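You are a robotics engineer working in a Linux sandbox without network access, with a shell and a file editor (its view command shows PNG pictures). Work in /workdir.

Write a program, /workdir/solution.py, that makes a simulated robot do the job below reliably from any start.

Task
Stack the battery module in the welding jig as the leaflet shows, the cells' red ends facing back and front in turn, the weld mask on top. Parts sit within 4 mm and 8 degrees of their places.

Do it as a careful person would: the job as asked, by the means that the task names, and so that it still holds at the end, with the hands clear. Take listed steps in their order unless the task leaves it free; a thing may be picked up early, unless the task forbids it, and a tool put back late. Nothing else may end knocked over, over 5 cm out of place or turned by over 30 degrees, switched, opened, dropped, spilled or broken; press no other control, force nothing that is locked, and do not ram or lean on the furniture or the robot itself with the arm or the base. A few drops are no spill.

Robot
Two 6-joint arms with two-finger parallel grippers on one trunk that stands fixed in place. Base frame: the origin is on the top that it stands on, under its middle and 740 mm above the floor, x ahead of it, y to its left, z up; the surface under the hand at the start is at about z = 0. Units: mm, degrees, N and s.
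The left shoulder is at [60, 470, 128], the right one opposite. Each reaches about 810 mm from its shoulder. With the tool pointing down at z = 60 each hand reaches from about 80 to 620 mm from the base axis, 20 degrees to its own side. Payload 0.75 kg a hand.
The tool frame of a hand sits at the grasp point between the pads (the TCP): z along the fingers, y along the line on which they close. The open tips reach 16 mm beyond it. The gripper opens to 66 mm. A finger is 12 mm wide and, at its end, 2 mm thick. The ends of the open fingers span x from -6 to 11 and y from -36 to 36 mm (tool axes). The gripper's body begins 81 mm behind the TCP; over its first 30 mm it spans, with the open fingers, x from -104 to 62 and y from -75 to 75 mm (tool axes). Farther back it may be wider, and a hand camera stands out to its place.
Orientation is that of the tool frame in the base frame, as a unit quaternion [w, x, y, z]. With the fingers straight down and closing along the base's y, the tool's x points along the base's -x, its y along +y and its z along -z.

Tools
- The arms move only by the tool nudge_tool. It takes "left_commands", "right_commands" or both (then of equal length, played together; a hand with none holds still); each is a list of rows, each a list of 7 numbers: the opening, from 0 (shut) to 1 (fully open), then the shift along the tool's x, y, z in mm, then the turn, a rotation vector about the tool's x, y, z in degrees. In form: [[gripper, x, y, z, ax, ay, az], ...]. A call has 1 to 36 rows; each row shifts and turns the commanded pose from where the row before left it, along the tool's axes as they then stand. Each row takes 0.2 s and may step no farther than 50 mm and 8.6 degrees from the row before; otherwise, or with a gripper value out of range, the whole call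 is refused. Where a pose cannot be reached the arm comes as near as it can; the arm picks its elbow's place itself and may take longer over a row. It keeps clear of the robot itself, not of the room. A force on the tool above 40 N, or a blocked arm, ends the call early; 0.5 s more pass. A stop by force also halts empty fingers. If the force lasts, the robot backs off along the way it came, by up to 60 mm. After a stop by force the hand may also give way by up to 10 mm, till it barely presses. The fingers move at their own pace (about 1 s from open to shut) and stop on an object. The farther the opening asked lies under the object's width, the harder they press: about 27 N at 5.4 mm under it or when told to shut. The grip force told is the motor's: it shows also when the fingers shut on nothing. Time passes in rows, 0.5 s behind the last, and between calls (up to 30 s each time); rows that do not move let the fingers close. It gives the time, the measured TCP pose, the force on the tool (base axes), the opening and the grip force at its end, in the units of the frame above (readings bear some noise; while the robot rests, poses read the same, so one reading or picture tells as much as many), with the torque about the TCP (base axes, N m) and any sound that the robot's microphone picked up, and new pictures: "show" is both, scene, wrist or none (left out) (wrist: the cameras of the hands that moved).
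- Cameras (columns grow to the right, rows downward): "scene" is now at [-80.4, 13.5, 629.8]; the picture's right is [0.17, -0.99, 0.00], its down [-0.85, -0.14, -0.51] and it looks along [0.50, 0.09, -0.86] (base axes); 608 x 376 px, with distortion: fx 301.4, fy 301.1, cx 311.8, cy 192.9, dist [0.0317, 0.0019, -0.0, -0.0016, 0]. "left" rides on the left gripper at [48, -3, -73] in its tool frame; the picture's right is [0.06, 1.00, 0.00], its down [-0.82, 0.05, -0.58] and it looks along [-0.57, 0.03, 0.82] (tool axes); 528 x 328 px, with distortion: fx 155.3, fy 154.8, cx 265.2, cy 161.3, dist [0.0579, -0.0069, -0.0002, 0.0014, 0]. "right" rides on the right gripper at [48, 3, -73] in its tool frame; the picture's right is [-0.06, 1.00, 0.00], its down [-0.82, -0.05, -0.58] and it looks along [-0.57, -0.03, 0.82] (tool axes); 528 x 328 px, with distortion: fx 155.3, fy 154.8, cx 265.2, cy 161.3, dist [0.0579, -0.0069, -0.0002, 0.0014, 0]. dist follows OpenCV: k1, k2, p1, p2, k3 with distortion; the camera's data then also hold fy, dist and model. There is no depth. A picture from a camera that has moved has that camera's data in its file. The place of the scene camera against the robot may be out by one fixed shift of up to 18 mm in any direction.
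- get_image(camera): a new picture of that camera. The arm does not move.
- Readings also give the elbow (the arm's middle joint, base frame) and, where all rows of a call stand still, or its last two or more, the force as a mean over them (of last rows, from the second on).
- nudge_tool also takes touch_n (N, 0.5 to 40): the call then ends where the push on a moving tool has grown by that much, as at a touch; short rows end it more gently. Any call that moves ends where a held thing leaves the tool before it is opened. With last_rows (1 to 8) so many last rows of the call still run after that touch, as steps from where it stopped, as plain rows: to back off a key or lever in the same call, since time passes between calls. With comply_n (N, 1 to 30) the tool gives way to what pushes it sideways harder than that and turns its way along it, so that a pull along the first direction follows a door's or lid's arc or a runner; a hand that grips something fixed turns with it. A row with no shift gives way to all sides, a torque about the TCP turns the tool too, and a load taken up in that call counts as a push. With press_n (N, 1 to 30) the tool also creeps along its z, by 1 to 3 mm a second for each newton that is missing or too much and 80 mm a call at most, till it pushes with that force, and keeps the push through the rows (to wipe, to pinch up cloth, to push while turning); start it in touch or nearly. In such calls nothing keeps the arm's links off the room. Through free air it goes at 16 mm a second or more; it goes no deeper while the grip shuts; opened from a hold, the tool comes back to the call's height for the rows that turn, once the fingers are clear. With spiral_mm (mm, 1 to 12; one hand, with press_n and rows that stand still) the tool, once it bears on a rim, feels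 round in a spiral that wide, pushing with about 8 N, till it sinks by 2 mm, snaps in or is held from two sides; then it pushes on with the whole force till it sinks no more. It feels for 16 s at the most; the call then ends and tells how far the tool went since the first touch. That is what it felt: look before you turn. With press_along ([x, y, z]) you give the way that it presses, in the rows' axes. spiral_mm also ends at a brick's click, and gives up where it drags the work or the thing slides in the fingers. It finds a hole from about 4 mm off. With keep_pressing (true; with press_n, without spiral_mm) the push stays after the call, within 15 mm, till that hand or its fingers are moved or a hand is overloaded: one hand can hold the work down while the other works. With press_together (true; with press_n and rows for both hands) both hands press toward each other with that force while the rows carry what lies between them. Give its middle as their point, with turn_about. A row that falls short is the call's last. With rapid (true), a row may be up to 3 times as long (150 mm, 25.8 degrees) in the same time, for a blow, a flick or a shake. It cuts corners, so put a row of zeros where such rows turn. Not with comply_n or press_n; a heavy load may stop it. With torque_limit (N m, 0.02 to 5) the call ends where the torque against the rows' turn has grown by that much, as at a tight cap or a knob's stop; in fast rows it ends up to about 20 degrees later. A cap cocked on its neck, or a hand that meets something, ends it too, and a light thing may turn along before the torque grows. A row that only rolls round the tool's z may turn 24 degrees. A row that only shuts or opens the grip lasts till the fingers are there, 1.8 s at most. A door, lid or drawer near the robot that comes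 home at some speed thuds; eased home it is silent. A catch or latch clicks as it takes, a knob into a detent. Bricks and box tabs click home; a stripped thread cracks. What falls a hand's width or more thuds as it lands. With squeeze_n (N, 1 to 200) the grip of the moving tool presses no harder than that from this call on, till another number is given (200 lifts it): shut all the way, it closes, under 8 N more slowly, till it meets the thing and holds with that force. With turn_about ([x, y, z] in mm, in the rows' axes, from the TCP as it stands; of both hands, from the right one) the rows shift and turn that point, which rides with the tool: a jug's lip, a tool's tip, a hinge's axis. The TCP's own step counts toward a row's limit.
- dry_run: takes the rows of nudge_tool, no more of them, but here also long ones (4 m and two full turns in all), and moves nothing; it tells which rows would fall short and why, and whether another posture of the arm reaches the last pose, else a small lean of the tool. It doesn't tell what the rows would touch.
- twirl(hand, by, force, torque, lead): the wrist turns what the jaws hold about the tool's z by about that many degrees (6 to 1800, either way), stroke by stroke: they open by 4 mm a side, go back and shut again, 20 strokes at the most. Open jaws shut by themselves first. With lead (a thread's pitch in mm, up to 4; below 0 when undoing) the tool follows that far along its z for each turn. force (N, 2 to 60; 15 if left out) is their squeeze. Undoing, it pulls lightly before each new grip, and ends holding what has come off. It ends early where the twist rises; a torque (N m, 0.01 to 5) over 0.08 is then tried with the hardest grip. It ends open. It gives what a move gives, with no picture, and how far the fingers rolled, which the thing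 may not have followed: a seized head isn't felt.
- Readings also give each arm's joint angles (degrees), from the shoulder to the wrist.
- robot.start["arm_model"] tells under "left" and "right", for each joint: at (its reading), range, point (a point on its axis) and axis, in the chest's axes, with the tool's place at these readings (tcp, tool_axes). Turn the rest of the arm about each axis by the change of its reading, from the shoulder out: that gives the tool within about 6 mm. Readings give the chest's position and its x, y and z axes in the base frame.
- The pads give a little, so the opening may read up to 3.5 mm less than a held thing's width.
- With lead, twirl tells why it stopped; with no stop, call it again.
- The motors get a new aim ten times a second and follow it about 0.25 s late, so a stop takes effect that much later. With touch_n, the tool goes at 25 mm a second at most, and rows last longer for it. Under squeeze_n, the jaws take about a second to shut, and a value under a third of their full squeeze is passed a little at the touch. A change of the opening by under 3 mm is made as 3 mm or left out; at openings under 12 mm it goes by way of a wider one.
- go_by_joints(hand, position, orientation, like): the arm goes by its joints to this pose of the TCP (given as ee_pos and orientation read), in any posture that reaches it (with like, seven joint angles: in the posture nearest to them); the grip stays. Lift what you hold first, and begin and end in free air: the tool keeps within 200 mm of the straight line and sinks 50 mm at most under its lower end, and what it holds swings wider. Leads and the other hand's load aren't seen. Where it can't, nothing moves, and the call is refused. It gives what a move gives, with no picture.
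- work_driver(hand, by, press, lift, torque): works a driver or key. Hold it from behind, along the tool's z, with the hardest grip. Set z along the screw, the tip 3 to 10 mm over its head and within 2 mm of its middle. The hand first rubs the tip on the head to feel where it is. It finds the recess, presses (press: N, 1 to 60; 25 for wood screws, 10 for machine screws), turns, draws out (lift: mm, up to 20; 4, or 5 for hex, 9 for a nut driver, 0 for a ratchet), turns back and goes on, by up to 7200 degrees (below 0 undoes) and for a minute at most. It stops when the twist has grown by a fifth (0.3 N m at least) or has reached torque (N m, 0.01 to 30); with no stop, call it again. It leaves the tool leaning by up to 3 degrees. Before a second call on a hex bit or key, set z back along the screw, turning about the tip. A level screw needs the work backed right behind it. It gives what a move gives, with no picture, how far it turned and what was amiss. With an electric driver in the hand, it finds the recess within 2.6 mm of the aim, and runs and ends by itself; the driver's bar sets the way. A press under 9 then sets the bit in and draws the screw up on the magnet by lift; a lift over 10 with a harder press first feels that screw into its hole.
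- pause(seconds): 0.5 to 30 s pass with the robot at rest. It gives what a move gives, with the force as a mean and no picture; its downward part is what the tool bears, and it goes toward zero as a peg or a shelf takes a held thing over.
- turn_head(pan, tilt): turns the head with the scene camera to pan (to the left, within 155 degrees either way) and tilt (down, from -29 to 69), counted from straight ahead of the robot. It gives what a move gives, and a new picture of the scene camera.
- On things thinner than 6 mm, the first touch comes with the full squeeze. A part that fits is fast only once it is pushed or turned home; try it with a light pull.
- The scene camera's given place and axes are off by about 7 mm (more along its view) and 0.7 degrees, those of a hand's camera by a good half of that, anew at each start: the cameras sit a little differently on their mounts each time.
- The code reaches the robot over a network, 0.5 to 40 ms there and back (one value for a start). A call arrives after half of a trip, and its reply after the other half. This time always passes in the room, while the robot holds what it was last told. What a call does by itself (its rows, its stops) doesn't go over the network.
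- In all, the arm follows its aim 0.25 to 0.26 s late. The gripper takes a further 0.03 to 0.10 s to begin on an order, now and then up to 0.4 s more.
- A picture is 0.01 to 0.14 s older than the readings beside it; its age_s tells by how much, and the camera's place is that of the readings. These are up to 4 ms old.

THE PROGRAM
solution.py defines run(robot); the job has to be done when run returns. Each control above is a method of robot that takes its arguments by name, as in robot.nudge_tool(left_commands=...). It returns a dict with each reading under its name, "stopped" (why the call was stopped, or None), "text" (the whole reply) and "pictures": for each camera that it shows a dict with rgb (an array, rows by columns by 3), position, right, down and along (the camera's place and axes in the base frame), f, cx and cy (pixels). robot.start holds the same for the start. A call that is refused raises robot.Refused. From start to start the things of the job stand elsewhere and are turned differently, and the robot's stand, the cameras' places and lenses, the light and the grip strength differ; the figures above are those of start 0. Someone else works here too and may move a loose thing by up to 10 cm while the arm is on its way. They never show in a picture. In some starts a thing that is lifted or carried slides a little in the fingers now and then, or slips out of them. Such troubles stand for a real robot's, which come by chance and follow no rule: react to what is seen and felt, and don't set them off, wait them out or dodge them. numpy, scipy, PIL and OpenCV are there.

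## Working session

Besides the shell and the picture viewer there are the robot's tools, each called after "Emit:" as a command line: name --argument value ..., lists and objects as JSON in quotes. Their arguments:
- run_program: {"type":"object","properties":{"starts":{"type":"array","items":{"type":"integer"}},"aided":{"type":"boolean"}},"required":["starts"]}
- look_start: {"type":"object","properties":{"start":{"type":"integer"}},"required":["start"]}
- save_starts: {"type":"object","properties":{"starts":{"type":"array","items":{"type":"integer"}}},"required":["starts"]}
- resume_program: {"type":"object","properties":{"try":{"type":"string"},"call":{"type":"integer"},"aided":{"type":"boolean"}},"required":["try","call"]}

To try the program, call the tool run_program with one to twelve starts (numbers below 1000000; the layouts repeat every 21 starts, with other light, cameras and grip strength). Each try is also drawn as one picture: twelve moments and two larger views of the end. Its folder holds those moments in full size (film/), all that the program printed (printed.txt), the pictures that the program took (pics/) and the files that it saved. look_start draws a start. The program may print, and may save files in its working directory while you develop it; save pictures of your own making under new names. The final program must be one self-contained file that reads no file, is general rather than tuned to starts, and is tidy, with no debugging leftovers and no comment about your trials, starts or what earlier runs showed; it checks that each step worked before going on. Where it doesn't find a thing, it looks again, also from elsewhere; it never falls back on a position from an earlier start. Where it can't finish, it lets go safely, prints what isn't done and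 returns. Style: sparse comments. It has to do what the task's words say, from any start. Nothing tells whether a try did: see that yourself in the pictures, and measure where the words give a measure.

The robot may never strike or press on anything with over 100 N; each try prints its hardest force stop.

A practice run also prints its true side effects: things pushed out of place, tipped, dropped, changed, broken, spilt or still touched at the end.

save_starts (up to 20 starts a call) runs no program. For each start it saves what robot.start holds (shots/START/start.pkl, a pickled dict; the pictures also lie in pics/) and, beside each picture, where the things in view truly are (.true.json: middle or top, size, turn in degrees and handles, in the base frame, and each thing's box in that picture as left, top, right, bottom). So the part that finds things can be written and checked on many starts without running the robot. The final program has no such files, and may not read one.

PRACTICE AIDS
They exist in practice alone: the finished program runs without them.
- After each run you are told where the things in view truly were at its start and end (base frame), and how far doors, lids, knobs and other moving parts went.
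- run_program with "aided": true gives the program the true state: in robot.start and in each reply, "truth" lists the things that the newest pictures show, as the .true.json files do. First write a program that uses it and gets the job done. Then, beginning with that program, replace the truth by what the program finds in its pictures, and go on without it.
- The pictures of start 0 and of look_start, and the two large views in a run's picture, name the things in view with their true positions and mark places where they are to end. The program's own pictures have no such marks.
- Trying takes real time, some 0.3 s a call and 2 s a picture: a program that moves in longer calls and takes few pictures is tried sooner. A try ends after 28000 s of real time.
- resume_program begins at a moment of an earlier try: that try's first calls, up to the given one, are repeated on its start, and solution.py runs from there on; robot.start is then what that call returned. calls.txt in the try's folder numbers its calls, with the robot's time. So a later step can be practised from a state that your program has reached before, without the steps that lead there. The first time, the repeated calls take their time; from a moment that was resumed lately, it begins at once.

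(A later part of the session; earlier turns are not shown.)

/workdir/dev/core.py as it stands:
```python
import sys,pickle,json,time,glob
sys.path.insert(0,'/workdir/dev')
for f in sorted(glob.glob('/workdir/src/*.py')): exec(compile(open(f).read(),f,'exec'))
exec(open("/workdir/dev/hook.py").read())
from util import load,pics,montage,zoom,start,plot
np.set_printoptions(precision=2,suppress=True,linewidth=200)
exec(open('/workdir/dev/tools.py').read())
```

```bash
cd /workdir; for r in runs/040_*; do echo "== $r"; grep -E 'DROP|FAILED|TROUBLE|tumble|shove|shed' $r/notes.txt | grep -v 'TROUBLE dropped' | awk '/DROP/{d=1} d' | cut -c1-135 | head -24; done
```

```text
== runs/040_start110
644 DROP carrier [ 135.5 -198.5   62.    -0.5    0.2    5.6]
656   tumble 0.75 [111.3  77.8  29.9] False [ 132.6 -248.2    0.8] [ 0. -0.  1.]
685 DROP carrier [ 173.6 -173.1  302.9  -11.4    1.9   -7.6]
697   tumble 0.98 [-0.  -2.  -3.1] True [ 175.5 -193.3  184.4] [ 0.3 -0.7  0.7]
703   tumble 0.93 [ -0.   -3.5 -38.3] True [ 209.3 -248.8  114.3] [ 0.5 -0.8  0.3]
711   tumble 0.69 [-12.9  -6.9  -3.9] True [ 210.  -279.8  126. ] [-0.1  1.   0.3]
733   tumble 0.98 [ -0.  -21.2  -7.3] True [ 216.4 -267.3  128.1] [-0.5 -0.9  0.1]
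739   tumble 0.79 [ -0.  -52.2   0.9] True [ 176.3 -235.5  120. ] [-0.1  0.9  0.3]
749   tumble 0.99 [106.6  77.5  41.6] False [ 197.6 -240.7   13.8] [0.2 0.  1. ]
777 TROUBLE the fingers did not get the carrier
785 TROUBLE the carrier is not where it should be
794   tumble 0.99 [ -0.   -2.9 -12.5] True [ 181.2 -267.6  119.1] [ 0.5 -0.8  0.3]
800   tumble 0.96 [ -0.  -36.9   6.3] True [ 221.5 -269.3  130.8] [-0.1 -1.   0.1]
810   tumble 0.85 [ -9.4 -12.9 -22.4] True [ 147.8 -201.8  124.1] [-0.4  0.9  0.1]
832   tumble 0.84 [ -0.  -0. -29.] True [ 208.6 -261.2  134.9] [ 0.  -1.   0.2]
842   tumble 0.31 [109.   64.1   9.5] False [ 198.4 -240.8   14.7] [0.2 0.  1. ]
850 TROUBLE the fingers did not get the carrier
855 TROUBLE the carrier is not where it should be
864   tumble 0.72 [ -6.3 -18.7  -7.3] True [ 218.2 -279.4  119.7] [-0.6  0.8  0.2]
870   tumble 0.88 [ -0.   -1.3 -10.8] True [ 230.5 -276.7  124.5] [ 0.1 -1.   0.2]
878   tumble 0.41 [ -7.6 -46.2  -3. ] True [ 167.  -161.6  179.7] [ 0.4 -0.6  0.7]
900   tumble 0.46 [139.9  61.4  56.7] False [ 197.6 -241.1   14.7] [-0.2 -0.   1. ]
912 TROUBLE the fingers did not get the carrier
918 TROUBLE the carrier is not where it should be
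== runs/040_start111
652 DROP carrier [231.1 -32.1 195.8  -0.1   0.3   9.2]
669   tumble 0.37 [ 2.6  5.1 -7. ] True [ 54.7 -73.1  77.2] [-0.9  0.4  0.1]
677   tumble 0.91 [16.2 20.4  3.6] False [ 44.8 -65.6  35.2] [-1.  0. -0.]
677 TROUBLE no hand can bring the carrier to its place
703   tumble 0.56 [ -0.  -59.4 -12. ] True [  23.3 -164.2  125.2] [-0.4 -0.9  0. ]
711   tumble 0.75 [-0.  -0.  -4.8] True [  -4.5 -214.5  122.2] [0.5 0.9 0. ]
747   tumble 0.58 [ 8.7 16.4 15.1] False [ 44.7 -71.9  32. ] [1. 0. 0.]
747 TROUBLE no hand can bring the carrier to its place
770   tumble 0.72 [ -3.  -40.5 -69.8] True [ 75.4 -15.5 221.7] [-0.1 -0.5  0.9]
787   tumble 0.82 [ -0.  -77.9  -1.9] True [ 68.1 -26.4 224.9] [ 0.1 -0.6  0.8]
795   tumble 0.40 [ 8.6  9.6 18.9] True [  51.9 -106.6   75.2] [-0.9  0.3  0.1]
830   tumble 0.47 [ 7.  23.8  8.5] True [ 43.9 -71.8  34.3] [ 1.  -0.   0.2]
836   tumble 0.29 [ 7.3 16.9 15.4] False [ 52.2 -68.4  29.2] [-0.9  0.   0.3]
836 TROUBLE no hand can bring the carrier to its place
847   tumble 0.59 [-0. -0. -0.] True [ 54.9 -40.6 449.4] [ 0.6 -0.4  0.7]
858   tumble 0.17 [-0. -0. -0.] True [  32.6 -128.1  398.1] [-0.5 -0.2  0.9]
866   tumble 0.81 [-0.  -4.8 -5.6] True [  14.9 -188.8  122.8] [ 0.2 -0.9  0.3]
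898   tumble 0.87 [-0. -0. -0.] True [ 57.3 -71.6 287.5] [1.  0.  0.1]
911   tumble 0.85 [-0. -0. -0.] True [ 59.3 -18.  437. ] [-0.5 -0.4  0.7]
923   tumble 0.47 [-0.  -0.  -3.3] True [ 65.2 -88.7 325.8] [-0.4 -0.5  0.8]
937   tumble 0.19 [-0. -0. -0.] True [ 87.9 -92.6 332.2] [0.8 0.4 0.5]
966   tumble 0.74 [-0.  -3.5 -0. ] True [  30.9 -132.3  191.5] [-0.9  0.3  0.3]
975   tumble 0.68 [-0.  -3.1 -4.5] True [ 53.5 -67.4 362.3] [ 0.8 -0.1  0.6]
975 TROUBLE no carrier was found
== runs/040_start112
623 DROP carrier [245.6  70.6 193.3  -0.2   0.2  -0.4]
639   tumble 0.99 [ -7.5 -41.7  -9.5] True [150.8 111.5 208.7] [-0.6  0.8  0.3]
646   tumble 1.00 [ -4.5 -24.  -40.6] True [151.8 179.8 190.7] [ 0.6 -0.4  0.7]
655   tumble 1.00 [ -7.1 -27.9 -47.8] True [145.8  17.4 197.6] [ 0.4 -0.6  0.7]
663   tumble 1.00 [ -0.  -68.1 -45.2] True [154.3  28.1 198.2] [-0.4  0.6  0.7]
692   tumble 0.99 [ -6.6 -80.9 -34.9] True [149.6  54.6 189.1] [ 0.2 -0.6  0.8]
704   tumble 1.00 [ -2.4 -43.6  -4.9] True [157.8 132.8 195.7] [ 0.1 -0.8  0.6]
718   tumble 0.95 [68.6 35.6 39.5] False [146.5  63.5  13.6] [0.1 0.  1. ]
751 TROUBLE the fingers did not get the carrier
786 TROUBLE the fingers did not get the carrier
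828 TROUBLE the fingers did not get the carrier
865 TROUBLE the carrier lies otherwise than it seemed
906 TROUBLE the fingers did not get the carrier
958 TROUBLE the fingers did not get the carrier
987 TROUBLE the fingers did not get the carrier
1016 TROUBLE the fingers did not get the carrier
1016 FAILED carrier the fingers did not get the carrier
1093 DROP mask [260.5  70.4 189.7  -0.7   0.5 179.4]
1118   tumble 0.49 [-0. -0. -0.] True [ 0.   0.  18.4] [0. 0. 1.]
1131   tumble 0.71 [-0.  -9.7 -0. ] True [ 335.7 -130.6  123.1] [-0.5  0.9  0.1]
1153   tumble 0.63 [ -0.   -0.  -14.1] True [ 0.   0.  18.4] [0. 0. 1.]
1168   tumble 0.74 [-0. -0. -0.] True [ 0.   0.  18.4] [0. 0. 1.]
1237   tumble 0.50 [-0.  -0.  -8.6] True [ 0.   0.  18.4] [0. 0. 1.]
1270 TROUBLE no mask was found
== runs/040_start113
648 DROP carrier [262.8 -93.1 174.1 -12.8  13.7 -71.3]
661   tumble 0.96 [136.2  29.8  -1.7] False [ 263.4 -110.3    2.6] [-0.  0.  1.]
661 shove carrier right 66.00 [ 320.8 -100.9   35.4  134.2 -102.9  -44.2] [-61.8 -16.6   0. ]
671 TROUBLE no hand can bring the carrier to its place
681   tumble 0.83 [ -0.  -16.5 -15.7] True [ 218.  -122.6  219.6] [0.6 0.8 0.3]
688   tumble 0.99 [ -5.2 -32.8 -58.6] True [ 243.2 -133.   175.2] [0.6 0.4 0.7]
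702   tumble 0.95 [ -8.1 -44.9  -9.7] True [ 323.  -117.6  133.8] [ 0.1 -0.9  0.3]
722   tumble 0.99 [  2.8   0.4 -37.9] True [ 149.9 -139.6  120.6] [-0.1  0.9  0.3]
732   tumble 0.32 [ -8.3 -44.1  -9.6] True [197.6 -85.2 203.6] [0.7 0.6 0.4]
748 TROUBLE no carrier was found
756   tumble 0.98 [ -0.  -35.2 -14. ] True [ 244.5 -126.9  194.6] [0.2 0.8 0.6]
762   tumble 0.98 [ -0.  -12.1 -77.9] True [ 230.2 -141.2  183. ] [-0.7 -0.7  0.2]
776   tumble 0.52 [ -6.9 -18.1 -10.7] True [ 256.4 -162.3  182.1] [ 1.  -0.   0.3]
784   tumble 0.98 [ -0.   -7.2 -47.9] True [ 218.2 -109.7  116.8] [0.7 0.7 0. ]
804   tumble 0.90 [ -3.7 -27.6  -9.8] True [ 183.5 -118.1  198.9] [0.8 0.6 0.1]
817   tumble 0.97 [112.8  13.6 156.4] False [ 215.4 -124.3    2. ] [-0.  0.  1.]
833 DROP carrier [ 192.8 -179.   128.4    3.9    6.1 -102.8]
845   tumble 0.70 [174.2 117.8  93.1] False [ 190.  -192.6    2.2] [-0.  0.  1.]
1179 DROP mask [246.3  85.1 193.1   0.8  -0.1  -0.3]
1196   tumble 0.39 [ -0.  112.5  56.2] False [258.7 126.2 158.8] [-0.  0.  1.]
== runs/040_start114
682 DROP carrier [ 341.5 -382.6   87.8  -12.5   -0.7   58.8]
698   tumble 0.37 [ -6.6 -31.3  -4. ] True [ 362.4 -464.6  126.3] [0.1 1.  0.2]
717   tumble 0.51 [ -0.   -5.6 -59.3] True [ 414.8 -472.6  128.4] [ 0.1 -1.   0. ]
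725   tumble 0.35 [ 67.4  61.2 164.6] False [ 333.4 -443.5    3.6] [ 0. -0.  1.]
757 DROP carrier [ 352.7 -405.2   89.3    0.2   -0.2   63.3]
769   tumble 0.41 [117.6  80.2  -5.3] False [ 304.9 -430.6    4.5] [-0.  0.  1.]
824 TROUBLE a pose is out of reach
868 TROUBLE the right arm stopped: stopped in row 6 (right hand): the held thing left the tool; the commanded pose is now the measured 
878   tumble 0.51 [ 97.8 101.6  54.9] False [ 306.8 -411.8   19.7] [-0.5  0.   0.9]
901 shove carrier right 66.00 [ 264.1 -383.9   49.4  109.6  142.8    0. ] [  8.8 -32.8   0. ]
909 TROUBLE no hand can bring the carrier to its place
923   tumble 0.94 [144.6 113.2 166.6] False [ 336.6 -423.6   18.9] [ 0.5 -0.   0.9]
942 shove carrier right 66.00 [ 370.4 -435.3   32.3   23.5  178.5    0. ] [-29.4 -17.    0. ]
951 TROUBLE no hand can bring the carrier to its place
961   tumble 0.51 [190.3  91.6 146.3] False [ 317.4 -443.6    2.8] [-0. -0.  1.]
1357 DROP mask [169.6  30.2 242.2  -0.3   0.3 -56.7]
1374   tumble 0.98 [ -0.  -41.4 -10.6] True [218.1  56.7 211.5] [-0.3 -0.7  0.7]
1388   tumble 0.60 [ -0.  -34.4 -19.9] True [202.2  53.  226.3] [-0.3 -0.8  0.6]
1398   tumble 1.00 [-11.2 -38.5  -4.9] True [208.3  87.6 236.7] [-0.   1.   0.1]
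1406   tumble 0.52 [-0. -5. -0.] True [117.  -14.5 280.5] [-0.9  0.5  0.2]
1448   tumble 0.33 [ -0.  -40.3 -38.2] True [125.1  25.2 202.6] [ 0.1 -0.3  1. ]
1463   tumble 0.92 [-0.8 -0.  -8.3] True [128.2  87.8 239.1] [ 0.3 -1.   0. ]
1473   tumble 0.91 [ -3.2 -22.8 -21.7] True [122.6  87.1 182.6] [ 0.4 -0.6  0.7]
1522   tumble 0.83 [-0.  -3.9 -0. ] True [107.8 -32.9 305.2] [ 0.4 -0.6  0.7]
== runs/040_start115
769 DROP carrier [ 234.3 -187.4  186.3   -0.1    0.5   47. ]
781   tumble 0.99 [  2.2 -37.2  -5.1] True [ 220.6 -208.4  207.3] [0.4 0.8 0.4]
788   tumble 0.92 [ -0.   -1.  -30.1] True [ 241.6 -200.9  191.9] [0.  0.4 0.9]
834   tumble 1.00 [ -0.  -17.1 -24.3] True [ 149.  -205.1  118.4] [0.3 0.8 0.4]
840   tumble 0.99 [-13.1  -9.7 -23.9] True [ 157.5 -207.3  128. ] [ 0.1 -1.   0.1]
848   tumble 0.80 [ -0.  -47.7  -5.9] True [ 280.9 -294.8  119.9] [-0.   0.9  0.4]
886 TROUBLE no carrier was found
894   tumble 0.99 [-0.  -3.9 -6.6] True [ 244.4 -257.6  124.9] [-0.2  0.9  0.3]
900   tumble 0.94 [-10.8 -15.5  -4.9] True [ 275.6 -269.3  127.7] [ 0.1 -1.   0.2]
923   tumble 0.99 [ -0.  -45.7 -36.7] True [ 196.9 -242.2  197.1] [ 0.1 -0.7  0.7]
944 TROUBLE no carrier was found
952   tumble 0.99 [ -2.6 -39.2 -12.1] True [ 222.6 -211.4  194.5] [0.6 0.6 0.6]
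958   tumble 0.90 [ -6.   -3.2 -29.1] True [ 256.1 -233.   199.7] [0.6 0.8 0.3]
996 TROUBLE no carrier was found
996 FAILED carrier no carrier was found
1037 TROUBLE the mask hangs too low in the fingers
1082 DROP mask [234.3  13.9 238.8  -0.   -0.6   0.4]
1113   tumble 0.54 [-0. -0. -0.] True [-41.   93.4 488.1] [-0.8 -0.2  0.6]
1177   tumble 0.86 [-0. -0. -0.] True [-38.2  77.2 364.3] [0.6 0.3 0.7]
1186   tumble 0.59 [ -0.  -25.7   2.4] True [ 47.3 138.3 108.6] [ 0.2 -0.8  0.6]
1226   tumble 0.48 [ 8.3 -1.5  5.4] True [ 97.6 175.7  76.1] [0.9 0.4 0.1]
1270 TROUBLE no mask was found
1278   tumble 0.57 [-0.  -5.3 -0. ] True [  4.7 119.3 422.6] [0.3 0.2 0.9]
1295   tumble 0.94 [-0. -0. -0.] True [-65.3  99.  314.1] [-0.7  0.3  0.7]
== runs/040_start116
894 DROP carrier [ 278.6 -455.3   40.1    0.7    0.6  172. ]
907   tumble 0.92 [201.9 -55.4  94.3] False [ 263.  -463.3   -0.2] [-0. -0.  1.]
952 DROP carrier [ 345.6 -323.   147.1   -0.2   -0.4 -111.8]
965   tumble 0.95 [ -7.1 -24.8  -8.2] True [ 275.4 -284.   129.7] [0.1 1.  0.1]
971   tumble 0.88 [-0.  -6.8 -9. ] True [ 327.4 -338.3  124. ] [-0.4 -0.9  0.3]
979   tumble 0.91 [170.9  98.7  85.7] False [ 337.  -347.4   29. ] [-0.1  0.2  1. ]
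1409 DROP mask [120.6 117.2 178.6  -0.1  -0.4 114.1]
1421   tumble 0.62 [157.8  99.8  94.5] False [102.5 171.7  17.3] [-0. -0.  1.]
1439 DROP mask [119.  152.9 178.8   0.    0.5 178.6]
1451   tumble 0.95 [-0.  -2.1 -5.4] True [106.9 234.2 126.4] [0.3 0.9 0.2]
1463   tumble 0.95 [ -6.5 -15.1 -10.3] True [ 89.4 182.9 121.3] [-0.2  0.9  0.4]
1498   tumble 0.59 [154.6  17.6  39.9] False [114.5 164.8  19.2] [0. 0. 1.]
1529 DROP mask [138.2  50.3 114.8  -0.6  -0.   -6.6]
1542   tumble 0.48 [ -0.  -31.9 -48.6] True [140.   92.  208.9] [-0.3 -0.8  0.6]
1551   tumble 0.98 [  3.4 -31.  -41.4] True [106.9   3.2 228.2] [ 0.4 -0.5  0.8]
1559   tumble 0.99 [ -0.  -30.8  11.3] True [131.   73.4 125.7] [ 0.4 -0.9  0.1]
1589   tumble 0.40 [-0.  -5.1  0.8] True [ 90.  -18.9 130.9] [ 0.3 -1.   0. ]
1603   tumble 0.40 [23.9 94.7  2.7] False [130.4 102.7  17.8] [0. 0. 1.]
== runs/040_start117
718 DROP carrier [194.4 -56.4 185.7  -0.3   0.5  71.8]
733   tumble 0.98 [ -0.  -38.6 -78.6] True [ 89.6   1.9 206.2] [-0.1 -0.9  0.5]
741   tumble 1.00 [ -0.  -77.1 -71.6] True [135.1 -22.9 202.3] [0.1 0.3 1. ]
751   tumble 1.00 [ -0.   -7.6 -45.1] True [ 198.1 -109.2  200.9] [-0.5 -0.8  0.3]
787   tumble 1.00 [ -0.  -86.4 -57.1] True [123.4 -16.1 212.1] [0.5 0.2 0.8]
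797   tumble 0.85 [ -0.  -77.  -42.9] True [126.1 -15.5 208.4] [ 0.5 -0.2  0.9]
819   tumble 1.00 [ -1.4 -52.3 -23. ] True [180.3 -74.3 194.5] [-0.  -0.7  0.7]
826   tumble 1.00 [ -2.1 -19.3  -3.5] True [187.  -18.2 214.9] [ 0.6 -0.7  0.5]
836   tumble 0.99 [ -0.  -74.9 -76.2] True [ 77.2 -19.  205.2] [ 0.1 -0.4  0.9]
871   tumble 1.00 [ -0.  -94.  -64.6] True [126.2 -11.  209.8] [-0.2  0.2  0.9]
880   tumble 0.96 [ -0.  -63.6 -82.2] True [120.5   2.1 194.6] [0.3 0.6 0.7]
892 TROUBLE no carrier was found
903   tumble 1.00 [ -0.  -48.9 -72.7] True [169.6 -22.4 187.7] [-0.2  0.7  0.7]
911   tumble 1.00 [ -0. -79. -57.] True [106.3 -39.2 236.7] [ 0.2 -0.7  0.7]
920   tumble 1.00 [ -2.5 -23.6 -65.4] True [202.2 -52.1 192.1] [-0.3 -0.6  0.8]
963   tumble 0.97 [ -0.  -44.7 -53.6] True [124.2 -24.6 209.9] [ 0.6 -0.3  0.7]
963 TROUBLE no carrier was found
975   tumble 0.91 [ -0.  -95.7 -62.6] True [116.9 -31.1 229.4] [ 0.3 -0.5  0.8]
984   tumble 0.99 [ -6.1 -47.8 -72.4] True [165.6 -56.9 208.3] [ 0.2 -0.7  0.6]
993   tumble 1.00 [ -1.5 -36.6 -25.1] True [167.1 -84.8 215.8] [-0.4 -0.7  0.6]
1026   tumble 1.00 [ -0.  -40.3 -48.1] True [180.4 -80.8 189.3] [ 0.1 -0.7  0.7]
1047   tumble 1.00 [  -0.   -39.4 -101.7] True [135.7 -27.7 211.6] [-0.8 -0.1  0.6]
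1047 TROUBLE no carrier was found
1047 FAILED carrier no carrier was found
== runs/040_start118
663 DROP carrier [ 137.2 -149.5  233.3  -14.4   -0.5   47. ]
682   tumble 0.86 [-20.2  -0.  -23.6] True [ 127.5 -175.5  126.4] [0.2 0.9 0.3]
689   tumble 0.89 [ -1.1 -23.6  -6.8] True [ 160.4 -208.5  127. ] [-0.4  0.9  0.1]
717   tumble 0.93 [ -3.  -21.   -4.5] True [  53.6 -140.3  121.3] [ 0.5 -0.8  0.4]
730   tumble 0.58 [152.9  70.7  88.2] False [ 100.5 -172.1    2.5] [ 0. -0.  1.]
752 DROP carrier [  99.7 -170.6   63.9    0.1   -0.7   57.4]
771   tumble 0.89 [-0.  -1.7  2. ] True [  37.5 -115.4  276.8] [-0.5  0.5  0.7]
778   tumble 0.97 [ -0.  -23.3  -0. ] True [ 119.  -139.9  109.2] [-0.   0.9  0.5]
813   tumble 0.47 [159.9  72.  132.4] False [  99.3 -174.1    2.9] [0. 0. 1.]
1296 DROP mask [259.1  87.9 218.1   0.5  -0.6  -0.7]
1311   tumble 0.20 [-1.4 -2.4 -0. ] True [263.2  14.7 232.5] [-0.1  1.   0.3]
1319   tumble 0.58 [ 14.6 -16.8 -28.7] True [289.   68.3 196.3] [-0.5 -0.6  0.7]
1330   tumble 0.30 [ -0.  -35.1  -6.6] True [310.3  57.4 229.2] [0.2 0.9 0.4]
1339   tumble 0.68 [-0.9  5.  -7.7] True [261.6  56.8 240.9] [0.6 0.8 0.1]
1361   tumble 0.38 [-0. -0. -0.] True [ 0.   0.  18.4] [0. 0. 1.]
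1403   tumble 0.78 [ -0.  -33.9 -30.5] True [289.8  58.8 193.2] [0.  0.7 0.7]
1413   tumble 0.96 [  0.3 -35.2  -3.9] True [326.4 121.3 215.8] [-0.4 -0.9  0.1]
1421   tumble 0.86 [ -0.  -35.9 -23.1] True [304.2  69.6 229.9] [ 0.1 -0.8  0.5]
1462 TROUBLE no mask was found
1471   tumble 0.66 [ -0.  -42.  -28.9] True [323.1  46.4 212.1] [-0.3 -0.6  0.7]
1478   tumble 0.33 [ -0.  -21.4 -15.5] True [301.   17.6 116.6] [-0.7  0.7  0.1]
1488   tumble 0.71 [ -2.7 -12.7  -0. ] True [301.4  46.7 202.9] [ 0.4 -0.8  0.5]
1494   tumble 0.65 [ -3.  -18.  -19.3] True [254.3 136.8 165.4] [-0.9 -0.5  0.1]
1505   tumble 0.51 [ -0.  -27.8 -17.4] True [264.1  29.5 186.2] [ 0.6 -0.5  0.6]
== runs/040_start119
701 DROP carrier [260.5 -67.  209.5  -0.4  -0.3  -0.8]
717   tumble 0.77 [ -0.  -24.3 -25.7] True [369.2  82.  116.9] [ 0.4 -0.8  0.4]
724   tumble 0.93 [ -0.  -60.8  -5.2] True [445.1 -98.  170.5] [ 1.  -0.   0.3]
733   tumble 1.00 [ -0.  -76.6 -46.3] True [ 444.6 -125.5  172.2] [-0.2 -0.4  0.9]
742   tumble 0.97 [ -0.  -32.7 -48.3] True [442.8 -38.  168. ] [-0.1 -0.5  0.9]
751   tumble 0.73 [ -0.  -22.6 -20.7] True [365.2  20.6 119.7] [-0.4  0.9  0.3]
781   tumble 0.99 [ -0.  -17.7  -0. ] True [0.  0.  1.5] [0. 0. 1.]
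796   tumble 0.97 [ -0.  -44.6 -36. ] True [355.1 -64.7 185. ] [ 0.5 -0.5  0.7]
803   tumble 1.00 [-0. -0. -0.] True [0.  0.  1.5] [0. 0. 1.]
816   tumble 0.85 [ -0.   -5.6 -57.3] True [428.1 -85.4 134.2] [-0.  -0.8  0.6]
847   tumble 1.00 [99.1  6.4 35.5] False [404.4 -11.5  12.7] [-0.3 -0.   1. ]
890 DROP carrier [334.6  81.1 173.6  -3.8  17.2  22.3]
904   tumble 0.86 [ -0.  -21.2 -44.9] True [397.6  45.6 109.3] [ 0.2 -0.8  0.5]
912   tumble 0.98 [ -0.  -72.9 -38. ] True [343.3  74.4 200.9] [0.5 0.6 0.6]
922   tumble 0.92 [ -8.4  -2.6 -33. ] True [454.2 -46.3 187.2] [0.6 0.7 0.4]
932   tumble 0.22 [-0.  -2.2 -8.1] True [385.8  12.3 128.1] [ 0.3 -1.   0. ]
941   tumble 0.41 [74.9 98.2 64.3] False [384.3  52.8   3.5] [-0. -0.  1.]
1225 TROUBLE the red link is not where it should be
1326 DROP mask [245.1 -35.4 188.7  -0.5   0.   -0.7]
1345   tumble 0.96 [ -3.  -28.2 -18.8] True [181.8 -22.9 212.6] [ 0.4 -0.7  0.5]
1374   tumble 0.70 [13.3 13.4 -6.7] False [151.8 -31.3  43.9] [-0.  -0.2  1. ]
1402 TROUBLE the mask is not where it should be
1415   tumble 0.86 [ -0.  -30.3 -21.9] True [122.8  25.1 124. ] [-0.3 -0.9  0.3]
1423   tumble 0.99 [ -0.  -26.8  -2.4] True [113.3  33.6 127.2] [-0.3  0.9  0.1]
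== runs/040_start120
790 DROP carrier [ 264.5 -264.1  205.    -0.5    0.4    9. ]
802   tumble 0.91 [ -0.   -0.  -21.1] True [ 230.7 -259.   178.3] [0.2 0.7 0.7]
808   tumble 0.88 [-11.2 -25.8 -20.7] True [ 254.2 -247.3  126.1] [0.3 0.9 0.3]
816   tumble 0.94 [ -0.  -47.1 -24.2] True [ 229.  -265.2  164.9] [0.7 0.3 0.7]
840   tumble 0.55 [-25.7  79.   54.5] False [ 234.  -287.     2.6] [ 0. -0.  1.]
886 DROP carrier [ 216.8 -275.7  109.7   -0.8   -0.  -144.2]
898   tumble 0.56 [237.2 129.7 110.9] False [ 221.3 -327.7    2. ] [0. 0. 1.]
1090 TROUBLE the link is not where it should be
1314 DROP mask [106.7 180.8  64.9  -0.7  -0.4  18.5]
1326   tumble 0.95 [69.2 70.1 79.1] False [107.7 188.6  18.2] [0. 0. 1.]
1351 DROP mask [ 114.7  166.1  192.1    0.4    0.7 -143.5]
1363   tumble 0.64 [78.5 63.4 83.1] False [109.7 188.9  17.9] [ 0. -0.  1.]
1389 DROP mask [236.8 -19.5 187.9  -1.8  -2.3 165.8]
1407   tumble 0.20 [-15.  -30.1  -7. ] True [ 50.5 148.5 127.6] [0.2 1.  0.2]
1415   tumble 0.75 [ 7.9 -6.2 16.4] True [ 93.7 118.8 126.1] [-0.4 -0.9  0.1]
1446   tumble 0.96 [ -1.5 -12.9 -46. ] True [139.6  12.4 207.9] [0.6 0.7 0.3]
1453   tumble 0.72 [58.8 68.7 43.2] False [86.9 83.6 17.6] [-0. -0.  1.]
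== runs/040_start121
618 DROP carrier [239.1 -23.4 207.6  -0.6  -0.3  -0.6]
635   tumble 0.87 [ -0.  -32.2 -11.6] True [279.5 -91.7 182.6] [-0.2  0.8  0.6]
643   tumble 0.88 [ -1.4 -10.  -43.6] True [307.9 -30.1 199.4] [-0.6 -0.8  0.3]
652   tumble 0.85 [ -0.  -43.   -9.3] True [277.1 -84.8 180. ] [ 0.7 -0.6  0.3]
660   tumble 0.98 [ -0.  -47.6 -22.8] True [296.1  -5.6 161.7] [-0.9  0.2  0.3]
670   tumble 0.34 [ 55.   70.5 132.6] False [284.2 -64.1 119.1] [-0.3 -0.4  0.9]
703 DROP carrier [284.5 -66.4 179.7 -16.5  23.  -41.7]
723   tumble 0.72 [-0.  -6.3  1. ] True [289.5  59.6 226.9] [0.1 1.  0.1]
731   tumble 0.37 [ 73.   60.7 116.5] False [284.6 -60.2 118.5] [-0.3 -0.3  0.9]
1331 DROP mask [ 93.4 194.3  51.7  -0.6  -0.3  12.4]
1343   tumble 0.70 [ 92.9  92.9 120.8] False [ 83.8 212.2  19.7] [0. 0. 1.]
1372 DROP mask [  88.3  179.3   76.7    0.3    0.1 -167.3]
1385   tumble 0.61 [109.8  75.9  95.2] False [ 82.6 211.5  19.6] [-0. -0.  1.]
1417 DROP mask [ 87.7 191.4  47.4   0.2  -0.   17.5]
1429   tumble 0.71 [107.8  97.2 118.3] False [102.4 223.1  19.4] [0. 0. 1.]
```

```bash
cd /workdir/dev; cat t_end.py; python t_end.py 040_start110 040_start111 040_start112 040_start115 040_start117 040_start118 040_start119
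```

```text
from core import *
ims=[];lab=[]
for run in sys.argv[1:]:
    L=load(run);call=max(i for i,c in enumerate(L['calls'],1) if 'scene' in c[2]['pictures'])
    fs=sorted(glob.glob(f'/workdir/runs/{run}/film/*.png'));im=cv2.imread(fs[-1])[:,:,::-1]
    h,w=im.shape[:2];ims.append(cv2.resize(im[int(.25*h):int(.97*h),int(.2*w):int(.8*w)],(420,312),interpolation=cv2.INTER_CUBIC));lab.append(run)
montage(ims,4,labels=lab)
```

View /workdir/pics/a.png

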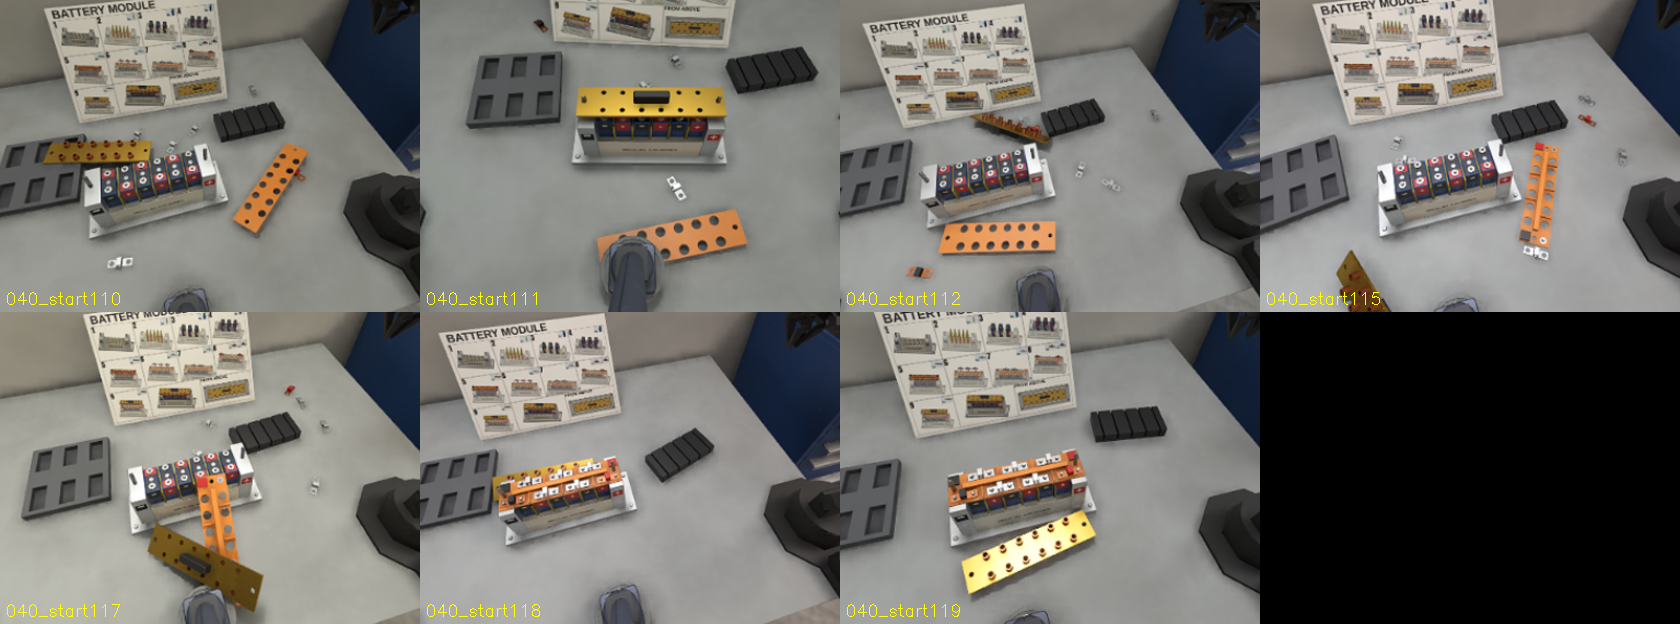

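```bash
cd /workdir; cat dev/core.py dev/util.py dev/mkres.py dev/x_res.py dev/fake.py; cat src/e_kin.py
```

```text
import sys,pickle,json,time,glob
sys.path.insert(0,'/workdir/dev')
for f in sorted(glob.glob('/workdir/src/*.py')): exec(compile(open(f).read(),f,'exec'))
exec(open("/workdir/dev/hook.py").read())
from util import load,pics,montage,zoom,start,plot
np.set_printoptions(precision=2,suppress=True,linewidth=200)
exec(open('/workdir/dev/tools.py').read())
import numpy as np, cv2, json, pickle
def K(p): return np.array([[p['f'],0,p['cx']],[0,p.get('fy',p['f']),p['cy']],[0,0,1.]])
def Rc(p): return np.array([p['right'],p['down'],p['along']],float).T
def ray(p,uv):
    uv=np.array(uv,float).reshape(-1,1,2)
    n=cv2.undistortPointsIter(uv,K(p),np.array(p['dist'],float),None,None,(3,50,1e-9)).reshape(-1,2)
    return np.c_[n,np.ones(len(n))]@Rc(p).T
def onz(p,uv,z=0):
    d=ray(p,uv);o=np.array(p['position'],float)
    return o+d*((z-o[2])/d[:,2])[:,None]
def proj(p,X):
    X=(np.array(X,float).reshape(-1,3)-np.array(p['position']))@Rc(p)
    return cv2.projectPoints(X,np.zeros(3),np.zeros(3),K(p),np.array(p['dist'],float))[0].reshape(-1,2)
def start(i): return pickle.load(open(f'/workdir/shots/{i}/start.pkl','rb'))
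def load(run): return pickle.load(open(f'/workdir/runs/{run}/log.pkl','rb'))
def pics(run): return {l['tag'][4:]:list(l['d']['pictures'].values())[0] for l in load(run) if l['tag'].startswith('pic_')}
def montage(ims,cols,out='/workdir/pics/a.png',labels=None,s=1):
    v=[]
    for i,im in enumerate(ims):
        im=np.ascontiguousarray(im[:,:,::-1])
        if s!=1: im=cv2.resize(im,None,fx=s,fy=s,interpolation=cv2.INTER_CUBIC if s>1 else cv2.INTER_AREA)
        if labels: cv2.putText(im,str(labels[i]),(5,im.shape[0]-8),0,.55,(0,255,255),1)
        v.append(im)
    while len(v)%cols: v.append(v[0]*0)
    cv2.imwrite(out,np.vstack([np.hstack(v[j:j+cols]) for j in range(0,len(v),cols)]))
def zoom(im,x,y,w,h,s,grid=20):
    c=cv2.resize(im[y:y+h,x:x+w],None,fx=s,fy=s,interpolation=cv2.INTER_CUBIC)
    for gx in range((x//grid+1)*grid,x+w,grid):
        X=int((gx-x+.5)*s);cv2.line(c,(X,0),(X,8),(255,0,255),1);cv2.putText(c,str(gx),(X-12,20),0,.4,(255,0,255),1)
    for gy in range((y//grid+1)*grid,y+h,grid):
        Y=int((gy-y+.5)*s);cv2.line(c,(0,Y),(8,Y),(255,0,255),1);cv2.putText(c,str(gy),(10,Y+4),0,.4,(255,0,255),1)
    return c
def plot(series,title='',w=260,h=220):
    im=np.full((h,w,3),255,'uint8');X=np.concatenate([s[0] for s in series]);Y=np.concatenate([s[1] for s in series])
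    x0,x1,y0,y1=X.min(),X.max()+1e-6,Y.min(),Y.max()+1e-6
    for (x,y),c in zip(series,[(255,0,0),(0,0,255),(0,150,0),(200,0,200),(0,150,150),(90,90,90)]):
        P=np.c_[40+(np.array(x)-x0)/(x1-x0)*(w-50),h-20-(np.array(y)-y0)/(y1-y0)*(h-40)].astype(np.int32)
        cv2.polylines(im,[P],False,c,1,cv2.LINE_AA)
        for p in P: cv2.circle(im,tuple(p.tolist()),2,c,-1)
    for t,p in ((f'{y1:.2f}',(0,24)),(f'{y0:.2f}',(0,h-20)),(f'{x0:.2f}',(30,h-4)),(f'{x1:.2f}',(w-45,h-4)),(title,(50,12))): cv2.putText(im,t,p,0,.4,(0,0,0),1)
    return im
import sys,pickle,subprocess
run,call,n=sys.argv[1],int(sys.argv[2]),int(sys.argv[3])
L=pickle.load(open(f'/workdir/runs/{run}/log.pkl','rb'))
open('/tmp/x_state.py','w').write(f'STATE={L["states"][call]!r}\nNSTEP={n}\n')
print(subprocess.run(['python','build.py','/tmp/x_state.py','dev/x_res.py',*sys.argv[4:]],cwd='/workdir',capture_output=True,text=True).stdout)
def real_run(robot):
    job = restore(STATE, robot)
    job.todo = job.todo[:NSTEP]
    try:
        job.finish()
    except Trouble as t:
        print('Stopped', t)
    job.withdraw()
from core import *
class Fake:
    """arms with a band of friction, blind: for testing the planning"""
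    class Refused(Exception): pass
    def __init__(s,i):
        s.start=start(i);s.d={k:v for k,v in s.start.items()};s.n=0
        s.ch={h:Chain(s.start['arm_model'][h],np.array(s.start['chest position'],float)) for h in('left','right')}
        s.q={h:np.array(s.start[h+'_joint angles'])[JOINTS] for h in s.ch};s.c=dict(s.q);s.rows=0;s.thick=0
    def nudge_tool(s,show=None,**k):
        for h in s.ch:
            for r in k.get(h+'_commands',[]):
                assert norm(r[1:4])<=50 and norm(r[4:])<=8.6,r
                c=s.ch[h].solve(s.ch[h].fk(s.c[h])@twist(np.array(r[1:])),s.c[h]);assert c is not None
                s.c[h]=c;q=s.q[h]=np.clip(s.q[h],c-BAND,c+BAND)
                T=s.ch[h].fk(q);x,y,z,w=Rotation.from_matrix(T[:3,:3]).as_quat();s.rows+=1
                s.d.update({h+'_ee_pos':T[:3,3],h+'_orientation':[w,x,y,z],h+'_joint angles':np.insert(q,2,0),h+'_gripper_width':max(r[0]*66,s.thick)})
        s.n+=1
        return dict(s.d,stopped=None,pictures={})
    def dry_run(s,**k):
        s.dry=getattr(s,'dry',0)+1;bad=[]
        for h in s.ch:
            c=s.c[h];T=s.ch[h].fk(c)
            for n,r in enumerate(k.get(h+'_commands',[])):
                T=T@twist(np.array(r[1:]));q=s.ch[h].ik(T)
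                if q is None or q[2]>151 or s.body.clearance(T,WIDE_HAND,False)<14: bad.append(str(n+1))
        return dict(text='left hand would fall short: row '+', '.join(bad)+' (row 1' if bad else 'fine')
    def turn_head(s,**k): return dict(s.d)


# ---------------------------------------------------------------- kinematics and estimation

JOINTS = [0, 1, 3, 4, 5, 6]


class Chain:
    """The six moving joints of an arm."""

    def __init__(self, model, chest):
        self.zero = np.array(model['at'], float)[JOINTS]
        self.point = np.array(model['point'], float)[JOINTS] + chest
        self.axis = np.array(model['axis'], float)[JOINTS]
        self.axis /= norm(self.axis, 1)[:, None]
        self.low, self.high = np.array(model['range'], float)[JOINTS].T + [[3], [-3]]
        self.tool = pose(np.array(model['tcp']) + chest, rigid(np.array(model['tool_axes']).T))
        self.wrist = apply(inv(self.tool), self.point[4])
        self.span = .992 * (norm(self.point[2] - self.point[1]) + norm(self.point[4] - self.point[2]))

    def links(self, q):
        R, t, axes, points = np.eye(3), np.zeros(3), [], []
        for a, p, d in zip(self.axis, self.point, q - self.zero):
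            axes.append(R @ a)
            points.append(R @ p + t)
            turn = rot(a * d)
            t, R = t + R @ (p - turn @ p), R @ turn
        return np.array(axes), np.array(points), pose(t, R) @ self.tool

    def fk(self, q):
        return self.links(q)[2]

    def jacobian(self, q):
        axes, points, T = self.links(q)
        return T, np.c_[np.cross(axes, T[:3, 3] - points) @ T[:3, :3] * RAD, axes @ T[:3, :3]].T

    def torque(self, q):
        """Torque of the arm's own weight about each joint."""
        axes, points, T = self.links(q)
        tau = np.zeros(6)
        for n, centre, weight in ((2, points[1:3].mean(0), 8), (3, points[[2, 4]].mean(0), 7.5), (6, apply(T, [-10, 0, -120]), 9)):
            tau[:n] += (axes * np.cross(centre - points, [0, 0, -weight / 1000])).sum(1)[:n]
        return tau

    def solve(self, T, q):
        scale = np.array([1, 1, 1, 3, 3, 3.0])
        for _ in range(25):
            here, J = self.jacobian(q)
            miss = untwist(inv(here) @ T) * scale
            if np.abs(miss).max() < 2e-3:
                return q
            J = J * scale[:, None]
            step = np.linalg.solve(J.T @ J + .01 * np.eye(6), J.T @ miss)
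            q = q + step * min(1, 25 / np.abs(step).max())

    def ik(self, T, near=None):
        """Joints for the pose T, elbow up and not stretched out, or None."""
        wrist = apply(T, self.wrist) - self.point[1]
        if norm(wrist) > self.span:
            return None
        if near is None:
            near = np.array([self.zero[0], 5, 70, 0, 95, 0.0])
            here = self.fk(near)[:3, 3] - self.point[1]
            near[0] += self.axis[0, 2] * wrap(np.degrees(np.arctan2(wrist[1], wrist[0]) - np.arctan2(here[1], here[0])))
            here, J = self.jacobian(near)
            near[5] = J[5, 5] * yaw_of(inv(here) @ T)
        q = self.solve(T, near)
        return q if q is not None and self.allows(q) else None

    def allows(self, q):
        return (q > self.low).all() and (q < self.high).all() and q[2] > 14 and q[4] > 20


class Belief:
    """One Gaussian estimate of all poses and of the errors of arms and cameras."""

    def __init__(self):
        self.value, self.slot, self.cov = {}, {}, np.zeros((0, 0))

    def __getitem__(self, key):
        return self.value[key]

    def set(self, key, value, cov):
        if key not in self.slot:
            self.slot[key] = slice(len(self.cov), len(self.cov) + 6)
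            self.cov = np.pad(self.cov, (0, 6))
        s = self.slot[key]
        self.cov[s], self.cov[:, s] = 0, 0
        self.value[key], self.cov[s, s] = value, cov

    def loosen(self, key, cov):
        s = self.slot[key]
        self.cov[s, s] += cov

    def fade(self, key, keep, cov):
        s = self.slot[key]
        self.value[key] = self.value[key] * keep
        self.cov[s] *= keep
        self.cov[:, s] *= keep
        self.cov[s, s] += (1 - keep ** 2) * cov

    def matrix(self, terms):
        H = np.zeros((6, len(self.cov)))
        for key, block in terms:
            H[:, self.slot[key]] += block
        return H

    def update(self, H, before, change, after):
        """A fit has moved the quantity H x by `change` and its covariance from `before` to `after`."""
        K = self.cov @ H.T @ np.linalg.inv(before)
        self.cov -= K @ (before - after) @ K.T
        self.cov = (self.cov + self.cov.T) / 2
        dx = K @ change
        for key, s in self.slot.items():
            v = self.value[key]
            self.value[key] = v @ twist(dx[s]) if v.ndim == 2 else v + dx[s]
```

```bash
cd /workdir; cat dev/tools.py; cat dev/t_tum4.py; ls runs/040_start119/pics | sed -n '1,6p'; grep -n 'checkpoint\|DROP' runs/040_start119/notes.txt | tail -14
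```

```text
def draw(view,fits,s=3,crop=None,guess=False):
    im=np.clip(view.rgb,0,255).astype('uint8').copy()
    im[view.hidden>0]=im[view.hidden>0]//2+np.array([0,50,0],'uint8')
    im=cv2.resize(im,None,fx=s,fy=s,interpolation=cv2.INTER_CUBIC)
    for f in fits:
        if guess:
            for u in Edges(view,f.shape,f.guess,f.others).uv: cv2.circle(im,tuple(np.round((u+.5)*s-.5).astype(int).tolist()),0,(0,255,255),-1)
        if not hasattr(f,'edges'): continue
        for u,r in zip(f.edges.uv,f.offset):
            c=(255,0,0) if np.isnan(r) else (0,200,0) if abs(r)<.5 else (255,0,255)
            cv2.circle(im,tuple(np.round((u+.5)*s-.5).astype(int).tolist()),1,c,-1)
    if crop: im=im[int(crop[1]*s):int((crop[1]+crop[3])*s),int(crop[0]*s):int((crop[0]+crop[2])*s)]
    return im
def geomfit(build,g,free,items,iters=4,verbose=True,reach=2.5):
    """items: list of [view,T,prior,others]; joint refinement of geometry parameters and poses (priors stay at the first T)"""
    counts=[];orig=Shape.count
    def rec(self,n): c=orig(self,n);counts.append(c);return c
    g=dict(g);T0=[it[1] for it in items]
    for it in range(iters):
        counts.clear();Shape.count=rec;S=build(g);dS=[]
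        for k in free:
            c=iter(counts);Shape.count=lambda self,n:next(c)
            dS.append(build({**g,k:g[k]+.01}))
        Shape.count=orig
        H=np.eye(len(free))*.02;b=np.zeros(len(free));fits=[]
        for item,Tp in zip(items,T0):
            v,T,prior,others=item[:4]
            f=Fit(v,S,Tp,prior,others,wide=True);fits.append(f)
            if f.score<.15: continue
            item[1]=f.T;e=Edges(v,S,f.T,others);d,sure=e.match(np.full(len(e.uv),reach if it<iters-2 else 1.5))
            Jg=[]
            for s2 in dS:
                dX=(s2.point-S.point)[e.idx]/.01;dr=(s2.radius-S.radius)[e.idx]/.01
                rad=S.radius[e.idx];dX=dX+(e.X-S.point[e.idx])*(dr/np.where(rad==0,1,rad))[:,None]
                Jg.append((e.J[:,:3]*dX).sum(1))
            Jg=np.array(Jg).T;w=e.weight*sure/(1+(d/.6)**2);w*=min(1,150/w.sum())/.49
            info=np.linalg.inv(prior+1e-8*np.eye(6));x0=untwist(inv(Tp)@f.T)
            A=e.J.T@(e.J*w[:,None])+info;B=e.J.T@(Jg*w[:,None])
            H+=Jg.T@(Jg*w[:,None])-B.T@np.linalg.solve(A,B);b+=Jg.T@(w*d)-B.T@np.linalg.solve(A,e.J.T@(w*d)-info@x0)
        x=np.linalg.solve(H,b);sd=np.sqrt(np.diag(np.linalg.inv(H)))
        for k,dx in zip(free,x): g[k]+=dx
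        if verbose and it in(0,iters-1): print(' '.join(f'{k}={g[k]:.2f}({s:.2f})' for k,s in zip(free,sd)));print('  scores',np.array([f.score for f in fits]))
    return g,fits
def views():
    out={}
    for k,d in pickle.load(open('/workdir/dev/views.pkl','rb')).items():
        v=View.__new__(View);v.__dict__=d;out[k]=v
    return out
def ortho(v,T,z,w,h,s):
    """top-down resampling about frame T at height z; image right=-y, up=+x"""
    a,b=np.meshgrid(-(np.arange(w*s)/s-w/2),-(np.arange(h*s)/s-h/2));X=apply(T,np.stack([b,a,a*0+z],-1))
    im=np.clip(cv2.remap(v.rgb,v.pixels(X).astype('float32'),None,cv2.INTER_CUBIC),0,255).astype('uint8')
    for y in range(-(w//20)*10,w//2,10): cv2.line(im,(int((w/2-y)*s),0),(int((w/2-y)*s),10 if y%50 else 20),(255,0,255),1)
    for x in range(-(h//20)*10,h//2,10): cv2.line(im,(0,int((h/2-x)*s)),(10 if x%50 else 20,int((h/2-x)*s)),(255,0,255),1)
    return im
def tri(*obs):
    A=np.zeros((3,3));b=np.zeros(3)
    for v,uv in obs:
        d=v.rays(uv)[0];d/=norm(d);P=np.eye(3)-np.outer(d,d);A+=P;b+=P@v.T[:3,3]
    return np.linalg.solve(A,b)
def showfits(run,ids,s=2,crop=None,cols=2):
    L=load(run);ims=[];lab=[]
    for i in ids:
        f=L['fits'][i];fn=[picfile(run,L,f['call'],f['cam'])]
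        im=cv2.resize(cv2.imread(fn[0])[:,:,::-1],None,fx=s,fy=s,interpolation=cv2.INTER_CUBIC)
        if 'uv' in f:
            for u,r in zip(f['uv'],f['offset']):
                c=(255,0,0) if np.isnan(r) else (0,220,0) if abs(r)<.5 else (255,0,255)
                cv2.circle(im,tuple(np.round((u+.5)*s-.5).astype(int).tolist()),1,c,-1)
        if crop: im=im[int(crop[1]*s):int((crop[1]+crop[3])*s),int(crop[0]*s):int((crop[0]+crop[2])*s)]
        ims.append(im);lab.append(f"{i} call {f['call']} {f['kind']} {f['score']:.2f}")
    montage(ims,min(cols,len(ims)),labels=lab)
def picfile(run,L,call,cam):
    if call==0: return f'/workdir/runs/{run}/pics/000_{cam}.png'
    n=sum(cam in c[2]['pictures'] for c in L['calls'][:call])
    fs=sorted(glob.glob(f'/workdir/runs/{run}/pics/*_{cam}.png'),key=lambda f:int(f.split('/')[-1].split('_')[0]))
    total=sum(cam in c[2]['pictures'] for c in L['calls'])
    return fs[len(fs)-total+n-1]
def getview(run,L,call,cam):
    c=dict((L['calls'][call-1][2] if call else L['start'])['pictures'][cam]);c['rgb']=cv2.imread(picfile(run,L,call,cam))[:,:,::-1]
    v=View(c);fs=[f for f in L['fits'] if f['call']==call and f['cam']==cam]
    if fs: v.T=fs[-1]['C'];v.hidden=np.unpackbits(fs[-1]['hidden'])[:v.h*v.w].reshape(v.h,v.w);v.width=fs[-1]['width'];v.mount=fs[-1].get('mount',MOUNT.get(cam,np.eye(4)))
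    return v
from core import *
import fake;from fake import Fake
run=sys.argv[1];L=load(run);calls=[int(x) for x in sys.argv[3:]];kind=sys.argv[2]
c=max(k for k in L['states'] if k<=calls[0]);fake.start=lambda i:L['start'];job=restore(L['states'][c],Fake(0));w=job.world
t=next(t for t in w.things if t.kind==kind and not t.done);ims=[]
for call in calls:
    cam=list(L['calls'][call-1][2]['pictures'])
    if not cam: print('no pic',call);continue
    v=getview(run,L,call,cam[0])
    a=[a for a in L['arms'] if a['call']==call and a['hand']==cam[0]]
    if a: arm=w.arms[cam[0]=='right'];arm.q=a[-1]['q'];arm.width=L['calls'][call-1][2][cam[0]+'_gripper_width'];p=dict(L['calls'][call-1][2]['pictures'][cam[0]]);p['rgb']=cv2.imread(picfile(run,L,call,cam[0]))[:,:,::-1];v=arm.view(p)
    score,T=w.tumble([v],t);print(call,cam,v.T[:3,3],score,apply(T,t.shape.middle))
    im=np.clip(v.rgb,0,255)*.7;b=w.maps[0][t.shape.skin[0][2]];im[...,1]+=100*np.maximum(b,0);im[...,0]+=40*(1-np.abs(b));im=np.clip(im,0,255).astype('uint8')
    X=v.pixels(apply(T,t.shape.corners[0])).round().astype(int)
    for a in range(8):
        for bit in(1,2,4):
            if not a&bit: cv2.line(im,tuple(X[a].tolist()),tuple(X[a|bit].tolist()),(255,255,0),1)
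    ims.append(im[:240,64:464])
montage(ims,3)
000_left.json
000_left.png
000_right.json
000_right.png
000_scene.json
000_scene.png
487:429 checkpoint 11
539:473 checkpoint 10
613:660 checkpoint 9
628:701 DROP carrier [260.5 -67.  209.5  -0.4  -0.3  -0.8]
696:890 DROP carrier [334.6  81.1 173.6  -3.8  17.2  22.3]
746:971 checkpoint 8
775:1028 checkpoint 7
814:1077 checkpoint 6
846:1104 checkpoint 5
888:1140 checkpoint 4
916:1165 checkpoint 3
952:1204 checkpoint 2
998:1271 checkpoint 1
1014:1326 DROP mask [245.1 -35.4 188.7  -0.5   0.   -0.7]
```

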